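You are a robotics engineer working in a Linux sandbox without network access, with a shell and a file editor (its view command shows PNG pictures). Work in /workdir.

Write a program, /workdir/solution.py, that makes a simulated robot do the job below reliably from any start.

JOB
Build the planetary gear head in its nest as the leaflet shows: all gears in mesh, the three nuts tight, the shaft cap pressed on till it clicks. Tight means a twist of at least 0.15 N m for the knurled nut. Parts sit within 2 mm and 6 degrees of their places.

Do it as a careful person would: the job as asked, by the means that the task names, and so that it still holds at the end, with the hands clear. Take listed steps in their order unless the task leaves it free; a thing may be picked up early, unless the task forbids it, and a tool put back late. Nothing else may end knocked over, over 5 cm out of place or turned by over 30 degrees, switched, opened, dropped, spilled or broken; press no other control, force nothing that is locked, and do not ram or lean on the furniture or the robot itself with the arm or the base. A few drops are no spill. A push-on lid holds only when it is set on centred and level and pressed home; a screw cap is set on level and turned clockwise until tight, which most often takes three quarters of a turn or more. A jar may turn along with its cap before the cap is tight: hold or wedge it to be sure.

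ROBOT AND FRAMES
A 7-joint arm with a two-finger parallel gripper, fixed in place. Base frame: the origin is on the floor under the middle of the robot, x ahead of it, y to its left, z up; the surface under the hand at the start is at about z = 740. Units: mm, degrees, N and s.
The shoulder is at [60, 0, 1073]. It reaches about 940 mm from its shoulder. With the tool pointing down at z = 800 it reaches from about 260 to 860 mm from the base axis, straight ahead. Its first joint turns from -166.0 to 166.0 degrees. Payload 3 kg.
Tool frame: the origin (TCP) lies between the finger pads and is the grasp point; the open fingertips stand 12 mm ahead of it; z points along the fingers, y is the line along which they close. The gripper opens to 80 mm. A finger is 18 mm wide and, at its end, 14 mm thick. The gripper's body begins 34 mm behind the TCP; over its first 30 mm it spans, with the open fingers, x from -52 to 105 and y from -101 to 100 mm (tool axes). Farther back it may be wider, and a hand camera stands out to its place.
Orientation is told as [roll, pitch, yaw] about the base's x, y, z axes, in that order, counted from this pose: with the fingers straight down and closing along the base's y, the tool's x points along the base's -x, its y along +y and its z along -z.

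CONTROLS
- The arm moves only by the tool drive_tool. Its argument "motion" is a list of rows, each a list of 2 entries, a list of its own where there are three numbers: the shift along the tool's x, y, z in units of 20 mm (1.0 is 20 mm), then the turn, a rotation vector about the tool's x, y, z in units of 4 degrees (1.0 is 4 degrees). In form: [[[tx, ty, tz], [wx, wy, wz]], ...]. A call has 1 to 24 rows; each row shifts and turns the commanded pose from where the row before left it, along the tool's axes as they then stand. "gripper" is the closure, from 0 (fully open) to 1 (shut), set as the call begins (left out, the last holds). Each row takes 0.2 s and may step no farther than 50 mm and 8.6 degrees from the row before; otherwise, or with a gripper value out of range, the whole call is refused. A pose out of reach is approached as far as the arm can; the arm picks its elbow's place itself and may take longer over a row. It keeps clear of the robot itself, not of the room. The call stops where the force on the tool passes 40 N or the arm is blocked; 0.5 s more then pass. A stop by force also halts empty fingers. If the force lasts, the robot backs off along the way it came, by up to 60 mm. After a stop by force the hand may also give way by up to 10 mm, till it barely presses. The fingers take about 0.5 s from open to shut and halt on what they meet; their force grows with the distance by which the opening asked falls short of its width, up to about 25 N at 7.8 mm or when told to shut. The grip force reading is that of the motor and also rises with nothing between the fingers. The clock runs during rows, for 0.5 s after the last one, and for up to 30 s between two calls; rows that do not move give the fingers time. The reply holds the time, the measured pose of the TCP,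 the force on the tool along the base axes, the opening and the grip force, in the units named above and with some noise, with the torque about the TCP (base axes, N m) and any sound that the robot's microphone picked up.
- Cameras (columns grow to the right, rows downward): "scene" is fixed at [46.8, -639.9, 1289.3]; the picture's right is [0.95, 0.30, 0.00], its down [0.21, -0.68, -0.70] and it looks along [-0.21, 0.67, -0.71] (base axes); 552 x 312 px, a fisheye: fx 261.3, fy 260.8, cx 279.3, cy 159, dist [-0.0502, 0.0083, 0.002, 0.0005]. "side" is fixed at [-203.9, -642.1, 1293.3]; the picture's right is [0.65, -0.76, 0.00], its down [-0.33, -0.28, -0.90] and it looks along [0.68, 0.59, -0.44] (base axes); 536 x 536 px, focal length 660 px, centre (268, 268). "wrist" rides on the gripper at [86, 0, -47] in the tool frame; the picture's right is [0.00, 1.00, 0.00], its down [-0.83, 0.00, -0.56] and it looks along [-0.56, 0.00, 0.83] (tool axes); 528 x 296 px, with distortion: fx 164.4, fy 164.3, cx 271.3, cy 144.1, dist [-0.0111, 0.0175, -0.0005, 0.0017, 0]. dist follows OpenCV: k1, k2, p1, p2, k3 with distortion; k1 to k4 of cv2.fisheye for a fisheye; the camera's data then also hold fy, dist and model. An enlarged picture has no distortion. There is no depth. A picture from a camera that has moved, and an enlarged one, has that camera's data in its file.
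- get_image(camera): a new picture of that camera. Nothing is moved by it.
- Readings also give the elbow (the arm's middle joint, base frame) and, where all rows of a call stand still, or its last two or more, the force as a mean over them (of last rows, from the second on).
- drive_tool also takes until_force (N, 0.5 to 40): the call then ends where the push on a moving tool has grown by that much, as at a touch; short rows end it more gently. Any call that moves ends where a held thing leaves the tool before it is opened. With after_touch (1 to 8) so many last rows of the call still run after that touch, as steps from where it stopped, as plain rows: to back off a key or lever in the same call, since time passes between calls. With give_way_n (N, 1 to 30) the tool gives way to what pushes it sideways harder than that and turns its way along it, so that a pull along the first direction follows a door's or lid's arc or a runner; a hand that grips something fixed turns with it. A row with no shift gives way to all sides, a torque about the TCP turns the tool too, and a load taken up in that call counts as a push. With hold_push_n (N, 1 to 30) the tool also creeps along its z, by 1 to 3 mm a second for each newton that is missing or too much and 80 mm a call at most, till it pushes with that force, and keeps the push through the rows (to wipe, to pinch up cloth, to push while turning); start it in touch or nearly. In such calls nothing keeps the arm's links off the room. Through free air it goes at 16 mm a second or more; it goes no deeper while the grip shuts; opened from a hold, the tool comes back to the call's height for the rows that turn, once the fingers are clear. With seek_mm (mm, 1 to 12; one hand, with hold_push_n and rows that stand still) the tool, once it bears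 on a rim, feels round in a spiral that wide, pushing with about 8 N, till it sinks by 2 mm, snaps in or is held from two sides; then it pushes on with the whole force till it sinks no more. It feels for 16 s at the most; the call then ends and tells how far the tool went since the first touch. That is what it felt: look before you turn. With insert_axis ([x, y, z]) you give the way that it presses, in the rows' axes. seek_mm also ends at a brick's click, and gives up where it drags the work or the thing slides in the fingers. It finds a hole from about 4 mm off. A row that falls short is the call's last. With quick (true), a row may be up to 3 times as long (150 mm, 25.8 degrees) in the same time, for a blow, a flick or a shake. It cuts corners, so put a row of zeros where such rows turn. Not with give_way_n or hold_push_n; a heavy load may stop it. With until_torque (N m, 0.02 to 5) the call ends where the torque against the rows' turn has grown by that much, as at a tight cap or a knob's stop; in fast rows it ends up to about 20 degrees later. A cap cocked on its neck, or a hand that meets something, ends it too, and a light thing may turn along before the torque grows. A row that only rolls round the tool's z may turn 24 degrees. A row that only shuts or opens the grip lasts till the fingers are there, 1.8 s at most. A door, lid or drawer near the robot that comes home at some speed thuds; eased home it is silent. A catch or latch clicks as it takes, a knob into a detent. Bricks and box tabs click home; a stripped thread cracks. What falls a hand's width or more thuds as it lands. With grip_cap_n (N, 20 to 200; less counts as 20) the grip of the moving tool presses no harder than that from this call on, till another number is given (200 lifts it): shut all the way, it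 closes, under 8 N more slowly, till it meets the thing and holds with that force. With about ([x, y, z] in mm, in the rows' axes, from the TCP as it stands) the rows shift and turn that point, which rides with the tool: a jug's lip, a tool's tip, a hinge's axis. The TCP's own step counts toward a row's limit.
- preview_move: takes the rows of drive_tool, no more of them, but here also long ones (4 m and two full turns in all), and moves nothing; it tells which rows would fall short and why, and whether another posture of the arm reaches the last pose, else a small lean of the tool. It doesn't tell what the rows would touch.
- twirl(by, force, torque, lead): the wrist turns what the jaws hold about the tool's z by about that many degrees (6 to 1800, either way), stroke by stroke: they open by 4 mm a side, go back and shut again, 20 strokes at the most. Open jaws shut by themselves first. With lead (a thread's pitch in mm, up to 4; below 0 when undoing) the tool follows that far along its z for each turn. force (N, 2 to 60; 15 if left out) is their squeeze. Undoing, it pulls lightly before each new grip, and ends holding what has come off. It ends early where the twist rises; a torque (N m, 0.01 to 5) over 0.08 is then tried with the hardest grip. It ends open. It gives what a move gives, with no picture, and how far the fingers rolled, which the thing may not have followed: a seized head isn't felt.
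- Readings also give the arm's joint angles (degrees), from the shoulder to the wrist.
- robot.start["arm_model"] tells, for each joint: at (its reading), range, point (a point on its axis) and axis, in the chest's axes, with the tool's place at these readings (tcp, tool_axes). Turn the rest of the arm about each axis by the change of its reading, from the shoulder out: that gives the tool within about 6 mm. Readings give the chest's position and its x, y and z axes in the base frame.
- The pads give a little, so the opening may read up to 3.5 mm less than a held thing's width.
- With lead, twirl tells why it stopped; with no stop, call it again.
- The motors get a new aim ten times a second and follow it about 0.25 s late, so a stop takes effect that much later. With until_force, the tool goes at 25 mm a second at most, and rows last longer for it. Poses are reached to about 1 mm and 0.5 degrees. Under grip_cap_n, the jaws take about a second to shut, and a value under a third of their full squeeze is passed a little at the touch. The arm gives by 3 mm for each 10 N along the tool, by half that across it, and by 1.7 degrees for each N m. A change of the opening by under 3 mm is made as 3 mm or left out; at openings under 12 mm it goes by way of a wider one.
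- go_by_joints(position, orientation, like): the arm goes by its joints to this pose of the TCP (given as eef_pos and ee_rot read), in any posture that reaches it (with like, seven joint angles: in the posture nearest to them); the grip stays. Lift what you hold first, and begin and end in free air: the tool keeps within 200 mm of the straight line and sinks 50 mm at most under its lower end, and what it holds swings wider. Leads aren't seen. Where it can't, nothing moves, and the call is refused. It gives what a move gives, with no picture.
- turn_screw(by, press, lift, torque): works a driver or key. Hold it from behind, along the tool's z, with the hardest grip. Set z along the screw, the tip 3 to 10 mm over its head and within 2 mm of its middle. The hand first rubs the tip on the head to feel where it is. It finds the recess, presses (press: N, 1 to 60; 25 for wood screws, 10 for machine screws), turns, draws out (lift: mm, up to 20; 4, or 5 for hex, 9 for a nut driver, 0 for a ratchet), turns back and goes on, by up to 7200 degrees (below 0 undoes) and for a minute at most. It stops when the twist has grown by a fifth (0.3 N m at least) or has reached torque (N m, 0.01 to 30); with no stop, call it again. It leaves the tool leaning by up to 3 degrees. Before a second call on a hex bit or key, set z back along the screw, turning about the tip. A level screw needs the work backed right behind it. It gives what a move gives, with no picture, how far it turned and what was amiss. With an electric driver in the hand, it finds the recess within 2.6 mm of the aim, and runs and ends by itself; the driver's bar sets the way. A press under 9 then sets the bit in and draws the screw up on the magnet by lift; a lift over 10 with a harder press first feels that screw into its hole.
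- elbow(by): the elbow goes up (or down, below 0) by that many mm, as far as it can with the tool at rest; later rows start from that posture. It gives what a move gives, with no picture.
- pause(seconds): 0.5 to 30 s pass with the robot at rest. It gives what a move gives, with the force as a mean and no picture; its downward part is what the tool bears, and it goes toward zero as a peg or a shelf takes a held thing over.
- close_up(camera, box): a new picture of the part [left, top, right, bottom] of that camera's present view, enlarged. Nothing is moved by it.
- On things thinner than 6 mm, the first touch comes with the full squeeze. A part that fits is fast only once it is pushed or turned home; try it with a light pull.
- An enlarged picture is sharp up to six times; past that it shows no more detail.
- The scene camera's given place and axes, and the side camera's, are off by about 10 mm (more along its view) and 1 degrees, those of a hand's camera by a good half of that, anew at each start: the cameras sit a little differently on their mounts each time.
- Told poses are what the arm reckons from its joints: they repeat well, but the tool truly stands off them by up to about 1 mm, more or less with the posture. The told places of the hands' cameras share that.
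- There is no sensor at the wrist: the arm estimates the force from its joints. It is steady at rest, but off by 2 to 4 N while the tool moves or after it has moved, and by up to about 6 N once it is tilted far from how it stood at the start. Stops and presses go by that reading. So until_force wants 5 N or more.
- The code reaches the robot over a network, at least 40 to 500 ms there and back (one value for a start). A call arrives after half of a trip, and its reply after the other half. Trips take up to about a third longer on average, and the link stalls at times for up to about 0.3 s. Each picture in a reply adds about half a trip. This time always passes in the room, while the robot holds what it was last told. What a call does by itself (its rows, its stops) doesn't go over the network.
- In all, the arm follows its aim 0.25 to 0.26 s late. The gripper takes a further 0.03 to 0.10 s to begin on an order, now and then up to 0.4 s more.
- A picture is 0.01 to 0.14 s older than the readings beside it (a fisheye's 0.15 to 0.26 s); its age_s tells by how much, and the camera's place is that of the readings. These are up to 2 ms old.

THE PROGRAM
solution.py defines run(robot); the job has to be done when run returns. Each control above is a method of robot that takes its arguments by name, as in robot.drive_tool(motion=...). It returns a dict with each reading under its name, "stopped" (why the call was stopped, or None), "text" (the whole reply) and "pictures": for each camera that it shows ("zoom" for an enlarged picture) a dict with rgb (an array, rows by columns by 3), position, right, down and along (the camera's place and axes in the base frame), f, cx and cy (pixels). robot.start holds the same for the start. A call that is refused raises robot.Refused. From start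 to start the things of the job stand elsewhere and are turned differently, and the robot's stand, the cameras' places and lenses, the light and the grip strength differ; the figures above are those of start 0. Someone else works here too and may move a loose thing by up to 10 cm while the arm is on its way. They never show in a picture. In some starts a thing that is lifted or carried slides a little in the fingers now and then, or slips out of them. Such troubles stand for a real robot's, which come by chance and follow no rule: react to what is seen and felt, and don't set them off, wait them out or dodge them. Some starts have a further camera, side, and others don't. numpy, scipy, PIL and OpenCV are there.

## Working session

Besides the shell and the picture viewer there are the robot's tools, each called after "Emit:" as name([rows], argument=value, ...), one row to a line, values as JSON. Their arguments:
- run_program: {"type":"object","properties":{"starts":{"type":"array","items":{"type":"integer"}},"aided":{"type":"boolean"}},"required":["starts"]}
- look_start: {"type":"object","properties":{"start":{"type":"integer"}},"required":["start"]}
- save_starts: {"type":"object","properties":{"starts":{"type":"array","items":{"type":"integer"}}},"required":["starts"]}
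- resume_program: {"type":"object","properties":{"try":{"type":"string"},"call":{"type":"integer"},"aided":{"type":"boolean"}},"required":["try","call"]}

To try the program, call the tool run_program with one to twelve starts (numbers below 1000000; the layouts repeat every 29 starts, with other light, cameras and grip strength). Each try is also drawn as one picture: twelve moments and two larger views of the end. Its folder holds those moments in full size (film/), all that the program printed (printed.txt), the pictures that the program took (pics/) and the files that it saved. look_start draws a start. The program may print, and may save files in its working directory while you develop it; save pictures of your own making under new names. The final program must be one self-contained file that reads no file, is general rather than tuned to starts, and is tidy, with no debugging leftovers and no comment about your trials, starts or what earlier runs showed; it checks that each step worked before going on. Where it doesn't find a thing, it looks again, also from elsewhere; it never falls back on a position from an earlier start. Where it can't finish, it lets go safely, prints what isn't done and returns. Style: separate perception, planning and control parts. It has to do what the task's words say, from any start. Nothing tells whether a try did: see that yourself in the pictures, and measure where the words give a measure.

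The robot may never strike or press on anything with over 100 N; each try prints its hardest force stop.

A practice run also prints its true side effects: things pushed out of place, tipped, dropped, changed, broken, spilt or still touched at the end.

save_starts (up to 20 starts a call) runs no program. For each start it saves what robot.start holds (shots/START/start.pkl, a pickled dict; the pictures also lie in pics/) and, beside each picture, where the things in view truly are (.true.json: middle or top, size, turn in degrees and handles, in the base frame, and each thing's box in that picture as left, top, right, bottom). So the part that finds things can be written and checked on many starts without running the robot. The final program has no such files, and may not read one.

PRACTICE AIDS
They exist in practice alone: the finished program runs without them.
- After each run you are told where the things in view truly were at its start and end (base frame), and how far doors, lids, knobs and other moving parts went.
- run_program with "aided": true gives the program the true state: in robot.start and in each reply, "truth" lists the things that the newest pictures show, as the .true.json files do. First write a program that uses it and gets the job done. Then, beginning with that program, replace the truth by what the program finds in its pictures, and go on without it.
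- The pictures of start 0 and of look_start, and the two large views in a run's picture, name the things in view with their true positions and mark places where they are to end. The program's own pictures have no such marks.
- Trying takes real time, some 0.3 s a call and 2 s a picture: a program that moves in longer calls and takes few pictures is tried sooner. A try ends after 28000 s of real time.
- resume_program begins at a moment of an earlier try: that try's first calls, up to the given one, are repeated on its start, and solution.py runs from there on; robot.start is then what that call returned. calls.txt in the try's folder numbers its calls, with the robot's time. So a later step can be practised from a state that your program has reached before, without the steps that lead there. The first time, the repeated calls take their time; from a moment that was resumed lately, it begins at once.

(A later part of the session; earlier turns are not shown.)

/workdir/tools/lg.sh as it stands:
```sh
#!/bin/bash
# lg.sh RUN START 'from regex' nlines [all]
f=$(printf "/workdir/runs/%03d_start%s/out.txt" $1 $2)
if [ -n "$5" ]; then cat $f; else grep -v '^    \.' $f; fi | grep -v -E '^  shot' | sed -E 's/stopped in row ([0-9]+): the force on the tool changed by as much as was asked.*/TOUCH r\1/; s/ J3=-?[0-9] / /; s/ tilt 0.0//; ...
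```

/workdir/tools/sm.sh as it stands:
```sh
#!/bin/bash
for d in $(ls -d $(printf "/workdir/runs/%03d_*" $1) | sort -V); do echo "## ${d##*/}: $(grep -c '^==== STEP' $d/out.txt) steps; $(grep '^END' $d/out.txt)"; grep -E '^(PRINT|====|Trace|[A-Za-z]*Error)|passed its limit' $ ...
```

Emit:
run_program(starts=[89,92,95,100,102,110,115,99,107,88,104,91])

```text
start 89: the program ran to its end; ended at 832 s after 411 calls; force stops 6, the hardest at 943 N; side effects: none; picture: runs/038_start89/film.png
truly, at the start (base frame, mm): output flange middle [334.0, 132.0, 776.0], turned -68.0 degrees; gear head bearing middle [554.0, 486.0, 745.0], turned 84.0 degrees; gear head bearing middle [330.0, 36.0, 745.0], turned -165.0 degrees; output carrier middle [490.0, 93.0, 759.0], turned 80.0 degrees; stage carrier middle [427.0, -136.0, 755.0], turned 56.0 degrees; tall ring gear middle [713.0, 295.0, 755.0], turned 132.0 degrees; short ring gear middle [595.0, -147.0, 749.0], turned -166.0 degrees; steel planet gear middle [582.0, 230.0, 746.0], turned 178.0 degrees; steel planet gear middle [639.0, 396.0, 746.0], turned -51.0 degrees; steel planet gear middle [538.0, 376.0, 746.0], turned -75.0 degrees; nylon planet gear middle [387.0, -347.0, 746.0], turned -95.0 degrees; nylon planet gear middle [589.0, -11.0, 746.0], turned 125.0 degrees; nylon planet gear middle [472.0, -260.0, 746.0], turned 73.0 degrees; input pinion middle [376.0, -36.0, 763.0], turned -67.0 degrees; input flange middle [623.0, -288.0, 749.0], turned 57.0 degrees; knurled nut middle [318.0, -166.0, 748.0], turned 107.0 degrees
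truly, at the end (base frame, mm): output flange middle [443.0, -16.0, 815.0], turned -172.0 degrees; gear head bearing middle [554.0, 486.0, 745.0], turned 84.0 degrees; gear head bearing middle [409.0, 200.0, 745.0], turned 10.0 degrees; output carrier middle [490.0, 93.0, 759.0], turned 80.0 degrees; stage carrier middle [427.0, -136.0, 755.0], turned 56.0 degrees; tall ring gear middle [713.0, 295.0, 755.0], turned 132.0 degrees; short ring gear middle [595.0, -147.0, 749.0], turned -166.0 degrees; steel planet gear middle [582.0, 230.0, 746.0], turned 178.0 degrees; steel planet gear middle [639.0, 396.0, 746.0], turned -51.0 degrees; steel planet gear middle [538.0, 376.0, 746.0], turned -75.0 degrees; nylon planet gear middle [387.0, -347.0, 746.0], turned -95.0 degrees; nylon planet gear middle [589.0, -11.0, 746.0], turned 125.0 degrees; nylon planet gear middle [472.0, -260.0, 746.0], turned 73.0 degrees; input pinion middle [376.0, -36.0, 763.0], turned -67.0 degrees; input flange middle [623.0, -288.0, 749.0], turned 57.0 degrees; knurled nut middle [318.0, -166.0, 748.0], turned 107.0 degrees

start 92: the program ran to its end; ended at 1108 s after 651 calls; force stops 0; side effects: none; picture: runs/038_start92/film.png
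truly, at the start (base frame, mm): output flange middle [509.0, -58.0, 776.0], turned -4.0 degrees; gear head bearing middle [637.0, -15.0, 745.0], turned -9.0 degrees; gear head bearing middle [635.0, -312.0, 745.0], turned 127.0 degrees; output carrier middle [403.0, -115.0, 772.0], turned 59.0 degrees; stage carrier middle [416.0, -641.0, 755.0], turned 114.0 degrees; tall ring gear middle [781.0, -18.0, 755.0], turned 42.0 degrees; short ring gear middle [536.0, -238.0, 749.0], turned 168.0 degrees; steel planet gear middle [451.0, -164.0, 746.0], turned 55.0 degrees; steel planet gear middle [885.0, -283.0, 746.0], turned -12.0 degrees; steel planet gear middle [828.0, -112.0, 746.0], turned 88.0 degrees; nylon planet gear middle [413.0, -454.0, 746.0], turned -107.0 degrees; nylon planet gear middle [310.0, -329.0, 746.0], turned 142.0 degrees; nylon planet gear middle [233.0, -309.0, 746.0], turned 158.0 degrees; input pinion middle [91.0, -475.0, 763.0], turned -115.0 degrees; input flange middle [316.0, -716.0, 749.0], turned 73.0 degrees; knurled nut middle [371.0, -347.0, 748.0], turned 27.0 degrees
truly, at the end (base frame, mm): output flange middle [437.0, -295.0, 810.0], turned -45.0 degrees; gear head bearing middle [537.0, -142.0, 745.0], turned -25.0 degrees; gear head bearing middle [432.0, -290.0, 790.0], turned 37.0 degrees; output carrier middle [432.0, -290.0, 781.0], turned 16.0 degrees; stage carrier middle [432.0, -290.0, 816.0], turned 143.0 degrees; tall ring gear middle [437.0, -295.0, 797.0], turned -45.0 degrees; short ring gear middle [425.0, -292.0, 822.0], turned -165.0 degrees; steel planet gear middle [447.0, -304.0, 807.0], turned -1.0 degrees; steel planet gear middle [413.0, -296.0, 807.0], turned -50.0 degrees; steel planet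 gear middle [437.0, -270.0, 807.0], turned 72.0 degrees; nylon planet gear middle [434.0, -270.0, 825.0], turned -61.0 degrees; nylon planet gear middle [448.0, -302.0, 825.0], turned 134.0 degrees; nylon planet gear middle [413.0, -298.0, 825.0], turned 178.0 degrees; input pinion middle [432.0, -290.0, 842.0], turned -66.0 degrees; input flange middle [434.0, -283.0, 841.0], turned 75.0 degrees; knurled nut middle [451.0, -113.0, 748.0], turned 1.0 degrees

start 95: the program ran to its end; ended at 6393 s after 2323 calls; force stops 0; side effects: none; picture: runs/038_start95/film.png
truly, at the start (base frame, mm): output flange middle [182.0, 416.0, 776.0], turned -31.0 degrees; gear head bearing middle [8.0, 621.0, 745.0], turned 32.0 degrees; gear head bearing middle [282.0, 475.0, 745.0], turned -88.0 degrees; output carrier middle [351.0, 537.0, 759.0], turned 79.0 degrees; stage carrier middle [217.0, 290.0, 755.0], turned -10.0 degrees; tall ring gear middle [245.0, 622.0, 755.0], turned 58.0 degrees; short ring gear middle [584.0, 321.0, 749.0], turned -44.0 degrees; steel planet gear middle [246.0, 814.0, 746.0], turned 112.0 degrees; steel planet gear middle [140.0, 567.0, 746.0], turned 10.0 degrees; steel planet gear middle [131.0, 658.0, 746.0], turned 35.0 degrees; nylon planet gear middle [413.0, 368.0, 746.0], turned -12.0 degrees; nylon planet gear middle [637.0, 185.0, 746.0], turned -159.0 degrees; nylon planet gear middle [492.0, 377.0, 746.0], turned -105.0 degrees; input pinion middle [422.0, 488.0, 763.0], turned 49.0 degrees; input flange middle [821.0, 408.0, 749.0], turned 80.0 degrees; knurled nut middle [451.0, 131.0, 748.0], turned 20.0 degrees
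truly, at the end (base frame, mm): output flange middle [327.0, 389.0, 810.0], turned -75.0 degrees; gear head bearing middle [8.0, 621.0, 745.0], turned 32.0 degrees; gear head bearing middle [325.0, 396.0, 790.0], turned -73.0 degrees; output carrier middle [351.0, 537.0, 759.0], turned 79.0 degrees; stage carrier middle [217.0, 290.0, 755.0], turned -10.0 degrees; tall ring gear middle [245.0, 622.0, 755.0], turned 58.0 degrees; short ring gear middle [584.0, 321.0, 749.0], turned -44.0 degrees; steel planet gear middle [246.0, 814.0, 746.0], turned 112.0 degrees; steel planet gear middle [140.0, 567.0, 746.0], turned 10.0 degrees; steel planet gear middle [131.0, 658.0, 746.0], turned 35.0 degrees; nylon planet gear middle [413.0, 368.0, 746.0], turned -12.0 degrees; nylon planet gear middle [637.0, 185.0, 746.0], turned -159.0 degrees; nylon planet gear middle [492.0, 377.0, 746.0], turned -105.0 degrees; input pinion middle [422.0, 488.0, 763.0], turned 49.0 degrees; input flange middle [821.0, 408.0, 749.0], turned 80.0 degrees; knurled nut middle [451.0, 131.0, 748.0], turned 20.0 degrees

start 100: the program ran to its end; ended at 1289 s after 669 calls; force stops 2, the hardest at 40 N; side effects: none; picture: runs/038_start100/film.png
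truly, at the start (base frame, mm): output flange middle [731.0, 352.0, 776.0], turned 78.0 degrees; gear head bearing middle [413.0, 278.0, 745.0], turned -100.0 degrees; gear head bearing middle [440.0, 430.0, 745.0], turned 149.0 degrees; output carrier middle [357.0, 71.0, 758.0], turned 60.0 degrees; stage carrier middle [513.0, -285.0, 755.0], turned 32.0 degrees; tall ring gear middle [334.0, 475.0, 755.0], turned 148.0 degrees; short ring gear middle [587.0, 69.0, 749.0], turned 160.0 degrees; steel planet gear middle [469.0, 279.0, 746.0], turned 63.0 degrees; steel planet gear middle [474.0, 146.0, 746.0], turned -74.0 degrees; steel planet gear middle [527.0, 404.0, 746.0], turned 168.0 degrees; nylon planet gear middle [558.0, -211.0, 746.0], turned -10.0 degrees; nylon planet gear middle [303.0, -58.0, 746.0], turned 67.0 degrees; nylon planet gear middle [398.0, -432.0, 746.0], turned -22.0 degrees; input pinion middle [632.0, -242.0, 763.0], turned -137.0 degrees; input flange middle [444.0, -134.0, 749.0], turned -83.0 degrees; knurled nut middle [305.0, -330.0, 748.0], turned -156.0 degrees
truly, at the end (base frame, mm): output flange middle [467.0, 50.0, 810.0], turned 0.0 degrees; gear head bearing middle [460.0, 50.0, 790.0], turned -100.0 degrees; gear head bearing middle [331.0, 271.0, 745.0], turned 149.0 degrees; output carrier middle [460.0, 50.0, 781.0], turned 60.0 degrees; stage carrier middle [460.0, 51.0, 816.0], turned 63.0 degrees; tall ring gear middle [456.0, 56.0, 797.0], turned 120.0 degrees; short ring gear middle [456.0, 56.0, 822.0], turned 119.0 degrees; steel planet gear middle [450.0, 68.0, 807.0], turned 72.0 degrees; steel planet gear middle [480.0, 50.0, 807.0], turned -99.0 degrees; steel planet gear middle [450.0, 33.0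, 807.0], turned 119.0 degrees; nylon planet gear middle [480.0, 52.0, 825.0], turned -10.0 degrees; nylon planet gear middle [449.0, 68.0, 825.0], turned 19.0 degrees; nylon planet gear middle [451.0, 32.0, 825.0], turned 40.0 degrees; input pinion middle [460.0, 51.0, 842.0], turned -102.0 degrees; input flange middle [456.0, 44.0, 841.0], turned -120.0 degrees; knurled nut middle [430.0, 230.0, 748.0], turned -64.0 degrees

start 102: the program ran to its end; ended at 1062 s after 581 calls; force stops 0; side effects: none; picture: runs/038_start102/film.png
truly, at the start (base frame, mm): output flange middle [452.0, 588.0, 776.0], turned -145.0 degrees; gear head bearing middle [106.0, 674.0, 745.0], turned 73.0 degrees; gear head bearing middle [281.0, 569.0, 745.0], turned -9.0 degrees; output carrier middle [393.0, 397.0, 778.0], turned -147.0 degrees; stage carrier middle [569.0, 230.0, 755.0], turned -126.0 degrees; tall ring gear middle [205.0, 744.0, 755.0], turned 84.0 degrees; short ring gear middle [537.0, 443.0, 749.0], turned 165.0 degrees; steel planet gear middle [82.0, 799.0, 746.0], turned -26.0 degrees; steel planet gear middle [31.0, 624.0, 746.0], turned -123.0 degrees; steel planet gear middle [185.0, 543.0, 746.0], turned 71.0 degrees; nylon planet gear middle [283.0, 495.0, 746.0], turned -155.0 degrees; nylon planet gear middle [486.0, 183.0, 746.0], turned -109.0 degrees; nylon planet gear middle [414.0, 237.0, 746.0], turned 147.0 degrees; input pinion middle [704.0, 167.0, 763.0], turned 147.0 degrees; input flange middle [684.0, 333.0, 749.0], turned 138.0 degrees; knurled nut middle [439.0, 354.0, 748.0], turned -80.0 degrees
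truly, at the end (base frame, mm): output flange middle [398.0, 460.0, 810.0], turned -75.0 degrees; gear head bearing middle [106.0, 674.0, 745.0], turned 73.0 degrees; gear head bearing middle [396.0, 467.0, 790.0], turned -9.0 degrees; output carrier middle [396.0, 467.0, 781.0], turned -133.0 degrees; stage carrier middle [395.0, 467.0, 816.0], turned -126.0 degrees; tall ring gear middle [401.0, 472.0, 797.0], turned 45.0 degrees; short ring gear middle [389.0, 469.0, 822.0], turned 165.0 degrees; steel planet gear middle [402.0, 447.0, 807.0], turned -77.0 degrees; steel planet gear middle [376.0, 471.0, 807.0], turned -149.0 degrees; steel planet gear middle [410.0, 482.0, 807.0], turned 40.0 degrees; nylon planet gear middle [408.0, 484.0, 825.0], turned 145.0 degrees; nylon planet gear middle [403.0, 448.0, 825.0], turned -85.0 degrees; nylon planet gear middle [375.0, 469.0, 825.0], turned 173.0 degrees; input pinion middle [397.0, 467.0, 842.0], turned -175.0 degrees; input flange middle [389.0, 468.0, 841.0], turned 165.0 degrees; knurled nut middle [559.0, 374.0, 748.0], turned -88.0 degrees

start 110: the program ran to its end; ended at 1603 s after 929 calls; force stops 1, the hardest at 40 N; side effects: none; picture: runs/038_start110/film.png
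truly, at the start (base frame, mm): output flange middle [472.0, 306.0, 776.0], turned 111.0 degrees; gear head bearing middle [691.0, 230.0, 745.0], turned 146.0 degrees; gear head bearing middle [761.0, 396.0, 745.0], turned -17.0 degrees; output carrier middle [449.0, 15.0, 778.0], turned 7.0 degrees; stage carrier middle [708.0, -35.0, 755.0], turned -49.0 degrees; tall ring gear middle [423.0, 172.0, 755.0], turned 178.0 degrees; short ring gear middle [691.0, -161.0, 749.0], turned 170.0 degrees; steel planet gear middle [564.0, 314.0, 746.0], turned -47.0 degrees; steel planet gear middle [479.0, 399.0, 746.0], turned -51.0 degrees; steel planet gear middle [581.0, 220.0, 746.0], turned -37.0 degrees; nylon planet gear middle [337.0, 13.0, 746.0], turned -46.0 degrees; nylon planet gear middle [658.0, -433.0, 746.0], turned -62.0 degrees; nylon planet gear middle [769.0, -416.0, 746.0], turned -74.0 degrees; input pinion middle [513.0, -487.0, 763.0], turned -103.0 degrees; input flange middle [423.0, -135.0, 749.0], turned 12.0 degrees; knurled nut middle [547.0, -99.0, 748.0], turned -136.0 degrees
truly, at the end (base frame, mm): output flange middle [507.0, 6.0, 810.0], turned 120.0 degrees; gear head bearing middle [510.0, 0.0, 790.0], turned 176.0 degrees; gear head bearing middle [538.0, -181.0, 745.0], turned -71.0 degrees; output carrier middle [510.0, 0.0, 781.0], turned 61.0 degrees; stage carrier middle [510.0, 0.0, 816.0], turned -55.0 degrees; tall ring gear middle [507.0, 6.0, 797.0], turned 120.0 degrees; short ring gear middle [507.0, -6.0, 822.0], turned -120.0 degrees; steel planet gear middle [500.0, 18.0, 807.0], turned -52.0 degrees; steel planet gear middle [500.0, -18.0, 807.0], turned -98.0 degrees; steel planet gear middle [531.0, 1.0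, 807.0], turned -74.0 degrees; nylon planet gear middle [530.0, 2.0, 825.0], turned -58.0 degrees; nylon planet gear middle [498.0, 17.0, 825.0], turned -11.0 degrees; nylon planet gear middle [501.0, -18.0, 825.0], turned -31.0 degrees; input pinion middle [509.0, 1.0, 842.0], turned -98.0 degrees; input flange middle [517.0, 0.0, 841.0], turned 0.0 degrees; knurled nut middle [661.0, -99.0, 748.0], turned 170.0 degrees

start 115: the program ran to its end; ended at 1301 s after 705 calls; force stops 0; side effects: none; picture: runs/038_start115/film.png
truly, at the start (base frame, mm): output flange middle [158.0, 415.0, 776.0], turned 147.0 degrees; gear head bearing middle [352.0, 487.0, 745.0], turned -60.0 degrees; gear head bearing middle [51.0, 570.0, 745.0], turned -25.0 degrees; output carrier middle [216.0, 699.0, 772.0], turned 34.0 degrees; stage carrier middle [380.0, 149.0, 755.0], turned 158.0 degrees; tall ring gear middle [307.0, 620.0, 755.0], turned 146.0 degrees; short ring gear middle [563.0, 294.0, 749.0], turned -115.0 degrees; steel planet gear middle [124.0, 570.0, 746.0], turned 28.0 degrees; steel planet gear middle [353.0, 806.0, 746.0], turned 127.0 degrees; steel planet gear middle [316.0, 740.0, 746.0], turned -17.0 degrees; nylon planet gear middle [288.0, 439.0, 746.0], turned -106.0 degrees; nylon planet gear middle [811.0, 302.0, 746.0], turned -9.0 degrees; nylon planet gear middle [257.0, 344.0, 746.0], turned 27.0 degrees; input pinion middle [491.0, 133.0, 763.0], turned 49.0 degrees; input flange middle [483.0, 440.0, 749.0], turned 163.0 degrees; knurled nut middle [443.0, 211.0, 748.0], turned -124.0 degrees
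truly, at the end (base frame, mm): output flange middle [354.0, 362.0, 810.0], turned 165.0 degrees; gear head bearing middle [213.0, 495.0, 745.0], turned -42.0 degrees; output carrier middle [361.0, 361.0, 781.0], turned -14.0 degrees; stage carrier middle [362.0, 360.0, 816.0], turned -143.0 degrees; tall ring gear middle [354.0, 362.0, 797.0], turned 165.0 degrees; short ring gear middle [363.0, 354.0, 822.0], turned -75.0 degrees; steel planet gear middle [375.0, 376.0, 807.0], turned -35.0 degrees; steel planet gear middle [366.0, 341.0, 807.0], turned 71.0 degrees; nylon planet gear middle [343.0, 368.0, 825.0], turned -57.0 degrees; nylon planet gear middle [364.0, 340.0, 825.0], turned 31.0 degrees; nylon planet gear middle [378.0, 372.0, 825.0], turned 111.0 degrees; input pinion middle [360.0, 359.0, 842.0], turned 84.0 degrees; input flange middle [354.0, 363.0, 841.0], turned 165.0 degrees; knurled nut middle [538.0, 311.0, 748.0], turned -121.0 degrees; knurled nut middle [410.0, 186.0, 748.0], turned 87.0 degrees; knurled nut middle [184.0, 382.0, 748.0], turned 129.0 degrees

start 99: the program ran to its end; ended at 1002 s after 521 calls; force stops 0; side effects: none; picture: runs/038_start99/film.png
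truly, at the start (base frame, mm): output flange middle [417.0, 303.0, 776.0], turned 130.0 degrees; gear head bearing middle [653.0, -5.0, 745.0], turned -63.0 degrees; gear head bearing middle [528.0, 312.0, 745.0], turned -105.0 degrees; output carrier middle [488.0, 510.0, 772.0], turned -27.0 degrees; stage carrier middle [545.0, -70.0, 755.0], turned 85.0 degrees; tall ring gear middle [740.0, 361.0, 755.0], turned 14.0 degrees; short ring gear middle [615.0, -205.0, 749.0], turned 144.0 degrees; steel planet gear middle [398.0, 411.0, 746.0], turned -46.0 degrees; steel planet gear middle [547.0, 147.0, 746.0], turned -144.0 degrees; steel planet gear middle [632.0, 264.0, 746.0], turned 47.0 degrees; nylon planet gear middle [338.0, -62.0, 746.0], turned 73.0 degrees; nylon planet gear middle [473.0, -393.0, 746.0], turned 129.0 degrees; nylon planet gear middle [497.0, -474.0, 746.0], turned 63.0 degrees; input pinion middle [792.0, -256.0, 763.0], turned 130.0 degrees; input flange middle [345.0, -289.0, 749.0], turned 130.0 degrees; knurled nut middle [791.0, -415.0, 748.0], turned 28.0 degrees
truly, at the end (base frame, mm): output flange middle [457.0, 6.0, 810.0], turned 120.0 degrees; gear head bearing middle [460.0, 0.0, 790.0], turned -48.0 degrees; gear head bearing middle [528.0, 312.0, 745.0], turned -105.0 degrees; output carrier middle [460.0, 0.0, 781.0], turned -60.0 degrees; stage carrier middle [545.0, -70.0, 755.0], turned 85.0 degrees; tall ring gear middle [467.0, 0.0, 797.0], turned 0.0 degrees; short ring gear middle [615.0, -205.0, 749.0], turned 144.0 degrees; steel planet gear middle [450.0, 17.0, 807.0], turned -74.0 degrees; steel planet gear middle [547.0, 147.0, 746.0], turned -144.0 degrees; steel planet gear middle [480.0, 0.0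, 807.0], turned -1.0 degrees; nylon planet gear middle [338.0, -62.0, 746.0], turned 73.0 degrees; nylon planet gear middle [473.0, -393.0, 746.0], turned 129.0 degrees; nylon planet gear middle [497.0, -474.0, 746.0], turned 63.0 degrees; input pinion middle [792.0, -256.0, 763.0], turned 130.0 degrees; input flange middle [345.0, -289.0, 749.0], turned 130.0 degrees; knurled nut middle [791.0, -415.0, 748.0], turned 28.0 degrees

start 107: the program ran to its end; ended at 1329 s after 678 calls; force stops 0; side effects: none; picture: runs/038_start107/film.png
truly, at the start (base frame, mm): output flange middle [459.0, 151.0, 776.0], turned 38.0 degrees; gear head bearing middle [563.0, 431.0, 745.0], turned 50.0 degrees; gear head bearing middle [554.0, 195.0, 745.0], turned -180.0 degrees; output carrier middle [725.0, 350.0, 772.0], turned -168.0 degrees; stage carrier middle [457.0, -60.0, 755.0], turned 81.0 degrees; tall ring gear middle [700.0, 178.0, 755.0], turned 161.0 degrees; short ring gear middle [736.0, -43.0, 749.0], turned -23.0 degrees; steel planet gear middle [464.0, 286.0, 746.0], turned 33.0 degrees; steel planet gear middle [422.0, 514.0, 746.0], turned -44.0 degrees; steel planet gear middle [689.0, 525.0, 746.0], turned 142.0 degrees; nylon planet gear middle [567.0, -338.0, 746.0], turned -27.0 degrees; nylon planet gear middle [579.0, -25.0, 746.0], turned 57.0 degrees; nylon planet gear middle [709.0, 62.0, 746.0], turned 18.0 degrees; input pinion middle [491.0, -209.0, 763.0], turned -157.0 degrees; input flange middle [888.0, -213.0, 749.0], turned -178.0 degrees; knurled nut middle [652.0, -170.0, 748.0], turned -71.0 degrees
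truly, at the end (base frame, mm): output flange middle [567.0, 100.0, 810.0], turned 0.0 degrees; gear head bearing middle [591.0, -81.0, 745.0], turned -4.0 degrees; gear head bearing middle [560.0, 100.0, 790.0], turned -44.0 degrees; output carrier middle [560.0, 100.0, 781.0], turned -178.0 degrees; stage carrier middle [560.0, 100.0, 816.0], turned 68.0 degrees; tall ring gear middle [557.0, 106.0, 797.0], turned 120.0 degrees; short ring gear middle [567.0, 100.0, 822.0], turned 0.0 degrees; steel planet gear middle [581.0, 101.0, 807.0], turned -3.0 degrees; steel planet gear middle [551.0, 82.0, 807.0], turned -99.0 degrees; steel planet gear middle [549.0, 117.0, 807.0], turned 141.0 degrees; nylon planet gear middle [552.0, 81.0, 825.0], turned 11.0 degrees; nylon planet gear middle [580.0, 103.0, 825.0], turned 37.0 degrees; nylon planet gear middle [547.0, 116.0, 825.0], turned 56.0 degrees; input pinion middle [560.0, 99.0, 842.0], turned -115.0 degrees; input flange middle [556.0, 94.0, 841.0], turned -120.0 degrees; knurled nut middle [449.0, 239.0, 748.0], turned -27.0 degrees

start 88: the program ran to its end; ended at 1165 s after 681 calls; force stops 0; side effects: none; picture: runs/038_start88/film.png
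truly, at the start (base frame, mm): output flange middle [177.0, 408.0, 776.0], turned -10.0 degrees; gear head bearing middle [232.0, 520.0, 745.0], turned -178.0 degrees; gear head bearing middle [339.0, 611.0, 745.0], turned -34.0 degrees; output carrier middle [269.0, 649.0, 772.0], turned -110.0 degrees; stage carrier middle [473.0, 64.0, 755.0], turned 150.0 degrees; tall ring gear middle [239.0, 827.0, 755.0], turned -47.0 degrees; short ring gear middle [433.0, 322.0, 749.0], turned 141.0 degrees; steel planet gear middle [25.0, 755.0, 746.0], turned -148.0 degrees; steel planet gear middle [107.0, 812.0, 746.0], turned -80.0 degrees; steel planet gear middle [-18.0, 510.0, 746.0], turned -120.0 degrees; nylon planet gear middle [528.0, 417.0, 746.0], turned 10.0 degrees; nylon planet gear middle [541.0, 108.0, 746.0], turned -163.0 degrees; nylon planet gear middle [651.0, 117.0, 746.0], turned 89.0 degrees; input pinion middle [414.0, 536.0, 763.0], turned 24.0 degrees; input flange middle [476.0, 491.0, 749.0], turned 46.0 degrees; knurled nut middle [662.0, 239.0, 748.0], turned 130.0 degrees
truly, at the end (base frame, mm): output flange middle [327.0, 389.0, 810.0], turned -75.0 degrees; gear head bearing middle [325.0, 396.0, 790.0], turned -165.0 degrees; gear head bearing middle [177.0, 531.0, 745.0], turned -122.0 degrees; output carrier middle [326.0, 396.0, 781.0], turned -134.0 degrees; stage carrier middle [325.0, 396.0, 816.0], turned -141.0 degrees; tall ring gear middle [327.0, 389.0, 797.0], turned -75.0 degrees; short ring gear middle [330.0, 401.0, 822.0], turned 45.0 degrees; steel planet gear middle [306.0, 401.0, 807.0], turned -170.0 degrees; steel planet gear middle [331.0, 377.0, 807.0], turned -132.0 degrees; steel planet gear middle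 [340.0, 411.0, 807.0], turned -171.0 degrees; nylon planet gear middle [341.0, 409.0, 825.0], turned 8.0 degrees; nylon planet gear middle [306.0, 403.0, 825.0], turned -91.0 degrees; nylon planet gear middle [328.0, 376.0, 825.0], turned 127.0 degrees; input pinion middle [325.0, 395.0, 842.0], turned 20.0 degrees; input flange middle [330.0, 401.0, 841.0], turned 45.0 degrees; knurled nut middle [375.0, 219.0, 748.0], turned 150.0 degrees

start 104: the program ran to its end; ended at 1357 s after 709 calls; force stops 0; side effects: none; picture: runs/038_start104/film.png
truly, at the start (base frame, mm): output flange middle [429.0, 174.0, 776.0], turned -172.0 degrees; gear head bearing middle [388.0, 362.0, 745.0], turned -15.0 degrees; gear head bearing middle [512.0, 571.0, 745.0], turned 24.0 degrees; output carrier middle [638.0, 92.0, 772.0], turned 42.0 degrees; stage carrier middle [350.0, -3.0, 755.0], turned 112.0 degrees; tall ring gear middle [499.0, 407.0, 755.0], turned 143.0 degrees; short ring gear middle [622.0, -42.0, 749.0], turned 88.0 degrees; steel planet gear middle [619.0, 199.0, 746.0], turned -139.0 degrees; steel planet gear middle [633.0, 407.0, 746.0], turned -5.0 degrees; steel planet gear middle [816.0, 443.0, 746.0], turned 146.0 degrees; nylon planet gear middle [367.0, -181.0, 746.0], turned -22.0 degrees; nylon planet gear middle [362.0, -243.0, 746.0], turned 37.0 degrees; nylon planet gear middle [494.0, -181.0, 746.0], turned 165.0 degrees; input pinion middle [539.0, 129.0, 763.0], turned -60.0 degrees; input flange middle [604.0, -196.0, 749.0], turned -77.0 degrees; knurled nut middle [402.0, -104.0, 748.0], turned -24.0 degrees
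truly, at the end (base frame, mm): output flange middle [456.0, 56.0, 810.0], turned 120.0 degrees; gear head bearing middle [460.0, 50.0, 790.0], turned -45.0 degrees; gear head bearing middle [510.0, -190.0, 745.0], turned -44.0 degrees; output carrier middle [460.0, 50.0, 781.0], turned 59.0 degrees; stage carrier middle [460.0, 49.0, 816.0], turned 173.0 degrees; tall ring gear middle [456.0, 56.0, 797.0], turned 120.0 degrees; short ring gear middle [456.0, 56.0, 822.0], turned 120.0 degrees; steel planet gear middle [480.0, 49.0, 807.0], turned 76.0 degrees; steel planet gear middle [450.0, 68.0, 807.0], turned 2.0 degrees; steel planet gear middle [449.0, 32.0, 807.0], turned 99.0 degrees; nylon planet gear middle [452.0, 68.0, 825.0], turned 37.0 degrees; nylon planet gear middle [448.0, 33.0, 825.0], turned 82.0 degrees; nylon planet gear middle [480.0, 47.0, 825.0], turned 179.0 degrees; input pinion middle [460.0, 49.0, 842.0], turned 153.0 degrees; input flange middle [467.0, 50.0, 841.0], turned 0.0 degrees; knurled nut middle [570.0, -91.0, 748.0], turned -19.0 degrees

start 91: the program ran to its end; ended at 48 s after 24 calls; force stops 0; side effects: none; picture: runs/038_start91/film.png
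truly, at the start (base frame, mm): output flange middle [288.0, 475.0, 776.0], turned 123.0 degrees; gear head bearing middle [261.0, 582.0, 745.0], turned 126.0 degrees; gear head bearing middle [452.0, 643.0, 745.0], turned -3.0 degrees; output carrier middle [384.0, 335.0, 778.0], turned 142.0 degrees; stage carrier middle [610.0, 377.0, 755.0], turned -55.0 degrees; tall ring gear middle [163.0, 818.0, 755.0], turned 81.0 degrees; short ring gear middle [519.0, 447.0, 749.0], turned -68.0 degrees; steel planet gear middle [157.0, 542.0, 746.0], turned -177.0 degrees; steel planet gear middle [167.0, 472.0, 746.0], turned -150.0 degrees; steel planet gear middle [58.0, 614.0, 746.0], turned -169.0 degrees; nylon planet gear middle [639.0, 86.0, 746.0], turned -79.0 degrees; nylon planet gear middle [438.0, 285.0, 746.0], turned 48.0 degrees; nylon planet gear middle [844.0, 148.0, 746.0], turned -132.0 degrees; input pinion middle [697.0, 150.0, 763.0], turned 132.0 degrees; input flange middle [645.0, 249.0, 749.0], turned -177.0 degrees; knurled nut middle [472.0, 66.0, 748.0], turned -78.0 degrees
truly, at the end (base frame, mm): output flange middle [288.0, 475.0, 776.0], turned 123.0 degrees; gear head bearing middle [261.0, 582.0, 745.0], turned 126.0 degrees; gear head bearing middle [452.0, 643.0, 745.0], turned -3.0 degrees; output carrier middle [384.0, 335.0, 778.0], turned 142.0 degrees; stage carrier middle [610.0, 377.0, 755.0], turned -55.0 degrees; tall ring gear middle [163.0, 818.0, 755.0], turned 81.0 degrees; short ring gear middle [519.0, 447.0, 749.0], turned -68.0 degrees; steel planet gear middle [157.0, 542.0, 746.0], turned -177.0 degrees; steel planet gear middle [167.0, 472.0, 746.0], turned -150.0 degrees; steel planet gear middle [58.0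, 614.0, 746.0], turned -169.0 degrees; nylon planet gear middle [639.0, 86.0, 746.0], turned -79.0 degrees; nylon planet gear middle [438.0, 285.0, 746.0], turned 48.0 degrees; nylon planet gear middle [844.0, 148.0, 746.0], turned -132.0 degrees; input pinion middle [697.0, 150.0, 763.0], turned 132.0 degrees; input flange middle [645.0, 249.0, 749.0], turned -177.0 degrees; knurled nut middle [472.0, 66.0, 748.0], turned -78.0 degrees
```

```bash
cd /workdir; bash tools/sm.sh 38 | cut -c1-170
```

```text
## 038_start88: 19 steps; END real 2100 cpu 130
   [shaft cap/0 call] The gear head is built.
## 038_start89: 2 steps; END real 1301 cpu 131
   [bearing/0 call 106] #123 limit at 40
   [bearing/0 call 106] #146 limit at 943
   [bearing/0 call 106] Trying again, as the bearing is not pressed home.
   [bearing/0 call 106] #201 limit at 43
   [bearing/0 call 106] #206 limit at 42
   [bearing/0 call 106] #222 limit at 42
   [bearing/0 call 106] #226 limit at 41
      4    [bearing/0 call 106] Trying again, as the bearing does not slide into its place.
   [bearing/0 call 106] Stopped: the bearing did not go in. Not built in: bearing, output carrier, tall ring gear, steel planet gear, 
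## 038_start91: 0 steps; END real 39 cpu 3
   [] Stopped: the nest does not look as it should. Not built in: output flange, bearing, output carrier, tall ring 
## 038_start92: 19 steps; END real 1762 cpu 127
   [shaft cap/0 call] The gear head is built.
## 038_start95: 3 steps; END real 5211 cpu 1314
      5    [output carrier/0 call] Trying again, as the output carrier does not come to stand where it can be taken.
   [output carrier/0 call] Stopped: the output carrier did not go in. Not built in: output carrier, tall ring gear, steel planet gear, st
## 038_start99: 7 steps; END real 1226 cpu 124
   [steel planet gear/2] Stopped: no steel planet gear is to be seen. Not built in: steel planet gear, stage carrier, short ring gear, 
## 038_start100: 19 steps; END real 2042 cpu 131
   [] #81 limit at 40
   [bearing/0 call 112] #143 limit at 40
   [shaft cap/0 call] The gear head is built.
## 038_start102: 16 steps; END real 1898 cpu 139
      4    [knurled nut/1 call] Trying again, as the hand cannot get at the knurled nut.
   [knurled nut/1 call] Trying again, as there is no pose from which the camera could see that place.
   [knurled nut/1 call] Stopped: the knurled nut did not go in. Not built in: knurled nut, knurled nut, bearing, shaft cap.
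## 038_start104: 19 steps; END real 1986 cpu 144
   [short ring gear/0] Trying again, as the short ring gear slipped out of the fingers.
   [shaft cap/0 call] The gear head is built.
## 038_start107: 19 steps; END real 2425 cpu 131
   [bearing/0 call 94] Trying again, as the fingers met something on their way to the bearing.
   [steel planet gear/1] Trying again, as the steel planet gear is not where it was just now.
   [shaft cap/0 call] The gear head is built.
## 038_start110: 19 steps; END real 2255 cpu 178
   [bearing/0 call 127] #158 limit at 40
   [stage carrier/0 call] Trying again, as the stage carrier slipped out of the fingers.
   [input pinion/0 call] Trying again, as the input pinion slipped out of the fingers.
      3    [knurled nut/1 call] Trying again, as the knurled nut slipped out of the fingers.
   [knurled nut/1 call] Trying again, as the knurled nut is not where it was just now.
   [knurled nut/2 call] Trying again, as the knurled nut slipped out of the fingers.
   [shaft cap/0 call] The gear head is built.
## 038_start115: 19 steps; END real 2186 cpu 138
   [input pinion/0 call] Trying again, as the input pinion cannot be felt where it was seen.
   [shaft cap/0 call] The gear head is built.
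```

View /workdir/runs/038_start89/film.png

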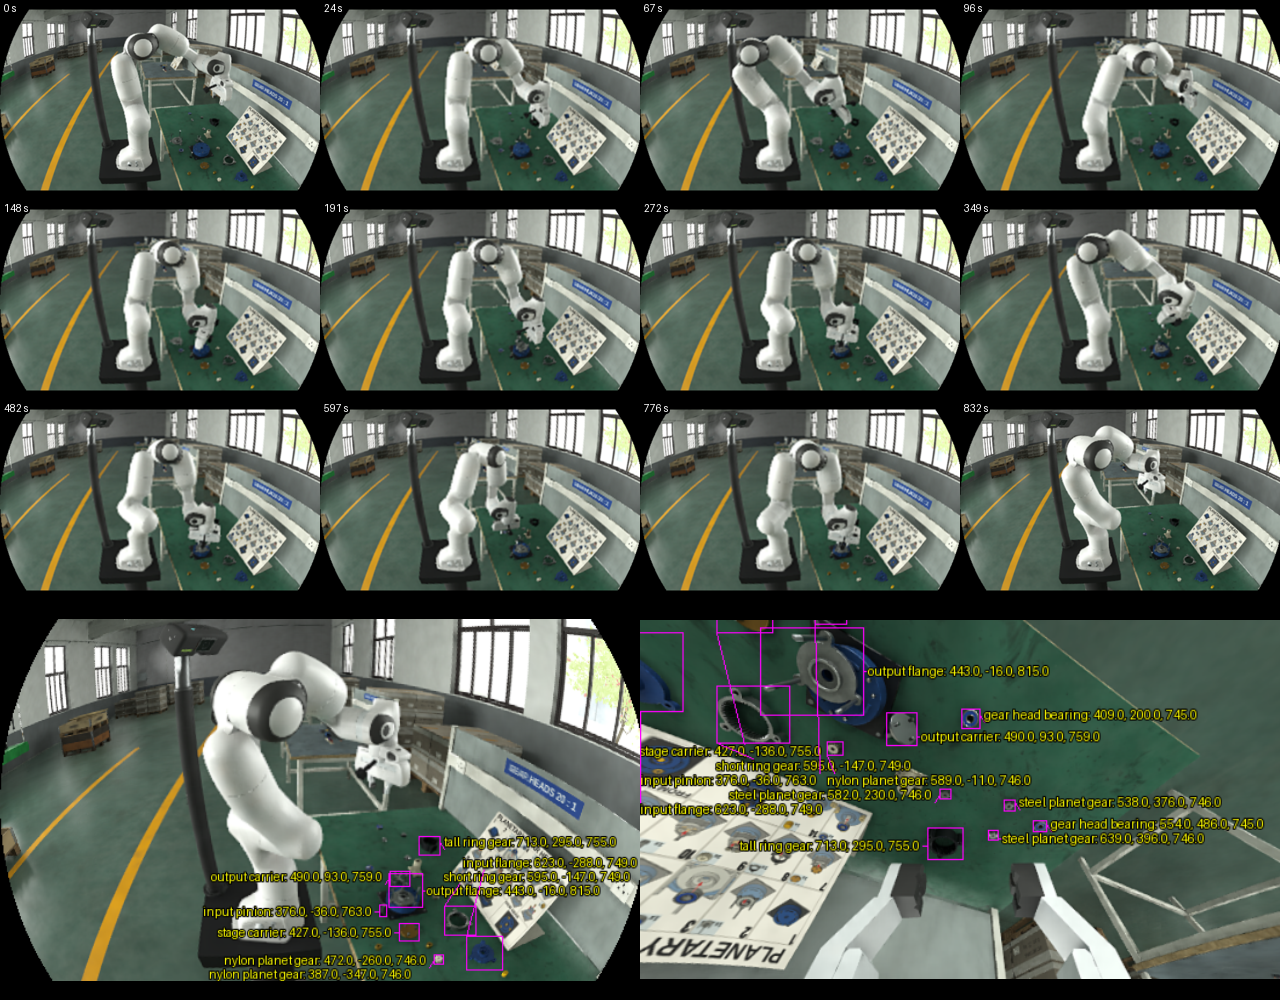

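```bash
cd /workdir; bash tools/lg.sh 38 89 '==== STEP output flange' 200 all | grep -v -E "identify|elbow" | sed -n '18,92p' | cut -c1-175; grep -E "#146 " runs/038_start89/out.txt
```

```text
   #86 drive n1 gripp=1 t171 [358.3 174.2 802.9] [0.1 0.1 52.3] F[-1 -1 1] w5.9 g34 J7=-23 
  shut [44.18 -0.24 62.28] change [-0.1  -0.14 -0.  ] [ 0.   0.  -0.2] score 0.65 
    .88 drive n4  t173 [358.6 174.0 816.7] [0.1 0.1 52.3] F[0 0 -4] w5.9 g34 J7=-22 
> insert output flange/0
    .89 drive n15  t177 [505.1 -0.5 893.6] [0.0 0.1 0.1] F[0 0 -2] w5.9 g34 J3=-12 J7=-0 
    .90 drive n6  t178 [504.7 0.5 852.5] [0.1 0.1 0.2] F[0 -2 -1] w5.9 g34 J3=-11 J7=-3 
  held output flange [44.4  -0.19 62.48] change [0.22 0.05 0.19] [-0.1   0.08  0.23] score 0.70 
    .92 drive n3  t180 [504.6 0.8 845.0] [0.1 0.1 0.2] F[0 -1 1] w5.9 g34 J3=-11 J7=-3 
    .93 drive n6  t182 [504.5 1.2 845.3] [0.1 0.1 0.2] F[1 0 -1] w5.9 g34 J3=-11 J7=-3 
    .94 drive n6  t183 [504.8 1.1 845.1] [0.1 0.1 0.2] F[1 -1 -1] w5.9 g34 J3=-11 J7=-3 
    .95 drive n6  t185 [505.1 0.4 845.2] [0.1 0.1 0.2] F[0 0 0] w5.9 g33 J3=-11 J7=-3 
    .96 drive n6  t187 [505.1 0.3 845.7] [0.1 0.1 0.2] F[0 0 -1] w5.9 g34 J3=-11 J7=-3 
    .97 drive n6  t189 [504.9 1.3 844.9] [0.1 0.1 0.2] F[0 0 -1] w5.9 g34 J3=-11 J7=-3 
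    .98 drive n6  t191 [504.2 0.7 844.7] [0.1 0.1 0.2] F[1 0 -1] w5.9 g34 J3=-11 J7=-3 
    .99 drive n6  t192 [504.7 1.0 845.2] [0.1 0.1 0.2] F[0 -1 -1] w5.9 g35 J3=-11 J7=-3 
   #100 drive n8 until=7 t195 [505.2 0.6 836.8] [0.0 0.1 0.2] F[-1 0 2] w5.9 g34 J3=-10 J7=-4 
     tips 50.6 load [0.48 -0.03 0.20] yaw 120.1 tilt 0.1
> finish output flange/0
   #101 drive n1 gripp=0.75 t196 [505.2 0.8 834.8] [0.0 0.1 0.2] F[0 0 1] w19.9 g0 J3=-10 J7=-4 
    .102 drive n19  t200 [504.6 0.5 907.3] [0.0 0.1 0.2] F[-2 -1 -2] w19.9 g0 J3=-11 J7=0 
    .103 drive n3  t201 [485.3 0.5 907.1] [0.0 0.0 0.2] F[1 -1 -1] w19.9 g0 J3=-11 J7=1 
    .104 drive n4  t203 [485.6 0.5 880.9] [0.0 0.1 0.2] F[-1 -1 2] w19.9 g0 J3=-11 J7=-0 
   #105 drive n1 gripp=0 t204 [485.6 0.5 881.0] [0.0 0.1 0.2] F[-1 -1 1] w79.6 g0 J3=-11 J7=-0 
  seated output flange [-0.55 -0.18 0.37] yaw -0.0 score 0.69
==== STEP bearing/0 call 106 real 406
  plan (grip(0.0, -2.0) lean -10 gap 10, False) heading 0
   #107 drive n1 gripp=0.475 t208 [485.6 0.5 881.0] [0.0 0.1 0.2] F[-1 -1 1] w41.5 g0 J3=-11 J7=-0 
> look_closely bearing [330.43 34.65 740.20] yaw 0.0 0.00
    .108 drive n5  t210 [410.9 34.9 880.6] [-0.1 0.0 0.2] F[1 -1 -1] w41.5 g0 J3=-12 J7=9 
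    .109 drive n5  t211 [411.7 33.8 842.8] [0.0 0.1 0.2] F[0 1 2] w41.5 g0 J3=-13 J7=6 
  plan (grip(0.0, -2.0) lean -10 gap 10, False) heading 0
> hover bearing [330.83 35.44 740.20] yaw -0.0 view grip(0.0, -2.0) lean -10 gap 10
    .111 drive n5  t216 [330.3 34.8 842.8] [-0.1 11.9 0.1] F[0 -2 0] w41.5 g0 J3=-12 J7=8 
    .112 drive n9  t219 [330.8 35.0 770.5] [-0.3 10.3 0.0] F[-1 -1 0] w41.5 g0 J7=-3 
  measure [330.82 35.46 740.23] yaw -0.0 moved [-0.01  0.02  0.03] score 0.79
> pick bearing [330.82 35.46 740.23] yaw -0.0 grip(0.0, -2.0) lean -10 gap 10
    .114 drive n2  t220 [330.7 35.1 768.4] [-0.3 10.2 0.0] F[0 -1 1] w41.5 g0 J7=-3 
   #115 drive n4 until=8 t221 [331.4 35.3 755.8] [-0.3 10.2 0.0] F[-2 0 0] w41.5 g0 J7=-6 
     tips -30.4 
   #116 drive n1 gripp=1 t223 [330.7 35.1 755.9] [0.2 10.2 0.2] F[0 0 0] w30.6 g34 J7=-7 
  shut [-2.32 -0.37 15.5 ] change [ 0.57 -0.35  0.1 ] [-0. -0. -0.] score 0.85 
    .118 drive n4  t225 [330.4 34.9 769.2] [0.1 10.2 0.2] F[-1 0 -2] w30.6 g34 J7=-4 
> set_down
    .119 drive n21  t230 [388.8 200.0 839.1] [0.2 10.0 106.5] F[0 -3 0] w30.6 g34 J7=-53 
    .120 drive n8  t232 [388.5 200.2 773.8] [0.2 10.0 106.5] F[0 -1 2] w30.6 g34 J7=-46 
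  held bearing [-2.4  -0.25 15.51] change [-0.08  0.12  0.01] [-0.02  0.03 -0.  ] score 0.90 
    .122 drive n4  t234 [388.4 200.5 763.6] [0.2 10.0 106.5] F[0 -1 2] w30.6 g34 J7=-45 
   #123 drive n10 until=6 t236 [388.7 199.5 756.0] [0.2 10.0 106.5] F[-1 0 0] w30.6 g34 J7=-44 stopped in row 8: the force on the tool passed its limit at 40 N 
     tips -30.2 load [-70.58 199.19 -33.90] yaw 106.1 tilt 0.2
   #124 drive n1 gripp=0.475 t237 [388.9 199.6 755.9] [0.2 10.0 106.5] F[-1 0 0] w41.5 g0 J7=-44 
    .125 drive n8  t239 [389.0 199.2 823.4] [0.2 10.0 106.4] F[0 0 -1] w41.5 g0 J7=-52 
  plan (grip(330.0, -2.0) lean 0 gap 10, True) heading 76
> look_closely bearing [388.98 199.23 740.20] yaw 106.3 76.30
    .126 drive n8  t242 [408.3 278.0 842.8] [0.3 0.1 76.1] F[0 -2 0] w41.5 g0 J7=-37 
    .127 drive n2  t243 [408.1 277.6 842.8] [0.3 0.0 76.3] F[0 -1 0] w41.5 g0 J7=-38 
  plan (grip(75.0, -2.0) lean 0 gap 10, True) heading 75
> hover bearing [389.08 199.61 740.20] yaw 0.0 view grip(75.0, -2.0) lean 0 gap 10
    .129 drive n5  t247 [388.9 196.8 842.8] [0.1 -0.3 75.4] F[0 0 0] w41.5 g0 J7=-45 
    .130 drive n9  t249 [389.3 197.1 768.5] [0.2 -0.2 75.4] F[-1 0 1] w41.5 g0 J7=-46 
  measure [389.15 199.59 739.75] yaw -0.0 moved [ 0.07 -0.02 -0.45] score 0.83
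> pick bearing [389.15 199.59 739.75] yaw -0.0 grip(75.0, -2.0) lean 0 gap 10
    .132 drive n2  t250 [389.4 197.2 766.0] [0.2 -0.2 75.4] F[0 0 1] w41.5 g0 J7=-46 
   #133 drive n3 until=8 t251 [389.2 196.8 754.6] [0.2 -0.3 75.4] F[0 -2 1] w41.5 g0 J7=-46 
     tips -31.6 
   #134 drive n1 gripp=1 t252 [389.1 196.8 754.6] [0.2 -0.3 75.4] F[0 -2 1] w30.7 g34 J7=-46 
  shut [-3.43 -0.17 14.87] change [-0.8  -0.15  0.  ] [ 0. -0. -0.] score 0.78 
    .136 drive n4  t254 [389.2 196.9 768.5] [0.2 -0.2 75.4] F[0 -1 -2] w30.7 g33 J7=-46 
> insert bearing/0
    .137 drive n16  t258 [459.2 -3.6 872.6] [0.3 -0.6 60.9] F[-1 0 -2] w30.7 g34 J3=-15 J7=-62 
    .138 drive n7  t260 [459.3 -3.1 815.7] [0.3 -0.6 60.9] F[-1 -1 0] w30.7 g34 J3=-16 J7=-70 
  held bearing [-3.26 -0.24 15.04] change [ 0.18 -0.06  0.17] [ 0.   -0.21 -0.  ] score 0.51 
    .140 drive n3  t262 [459.2 -2.9 808.6] [0.2 -0.1 61.0] F[0 -1 0] w30.7 g34 J3=-15 J7=-70 
    .141 drive n6  t264 [459.7 -2.3 808.6] [0.2 -0.1 61.0] F[0 0 0] w30.7 g34 J3=-15 J7=-70 
    .142 drive n6  t265 [458.9 -2.6 808.8] [0.2 -0.1 61.0] F[1 1 0] w30.7 g35 J3=-15 J7=-70 
    .143 drive n6  t267 [459.0 -2.1 809.3] [0.2 -0.1 61.0] F[1 0 0] w30.7 g34 J3=-15 J7=-70 
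   #146 drive n8 hold_=13 t272 [447.2 4.2 816.2] [-0.3 0.4 60.9] F[-139 58 332] w30.9 g33 J3=-18 J7=-66 stopped in row 6: the force on the tool passed its limit at 943 N (the readings are from after the stop); the commanded pose is now the measured one
```

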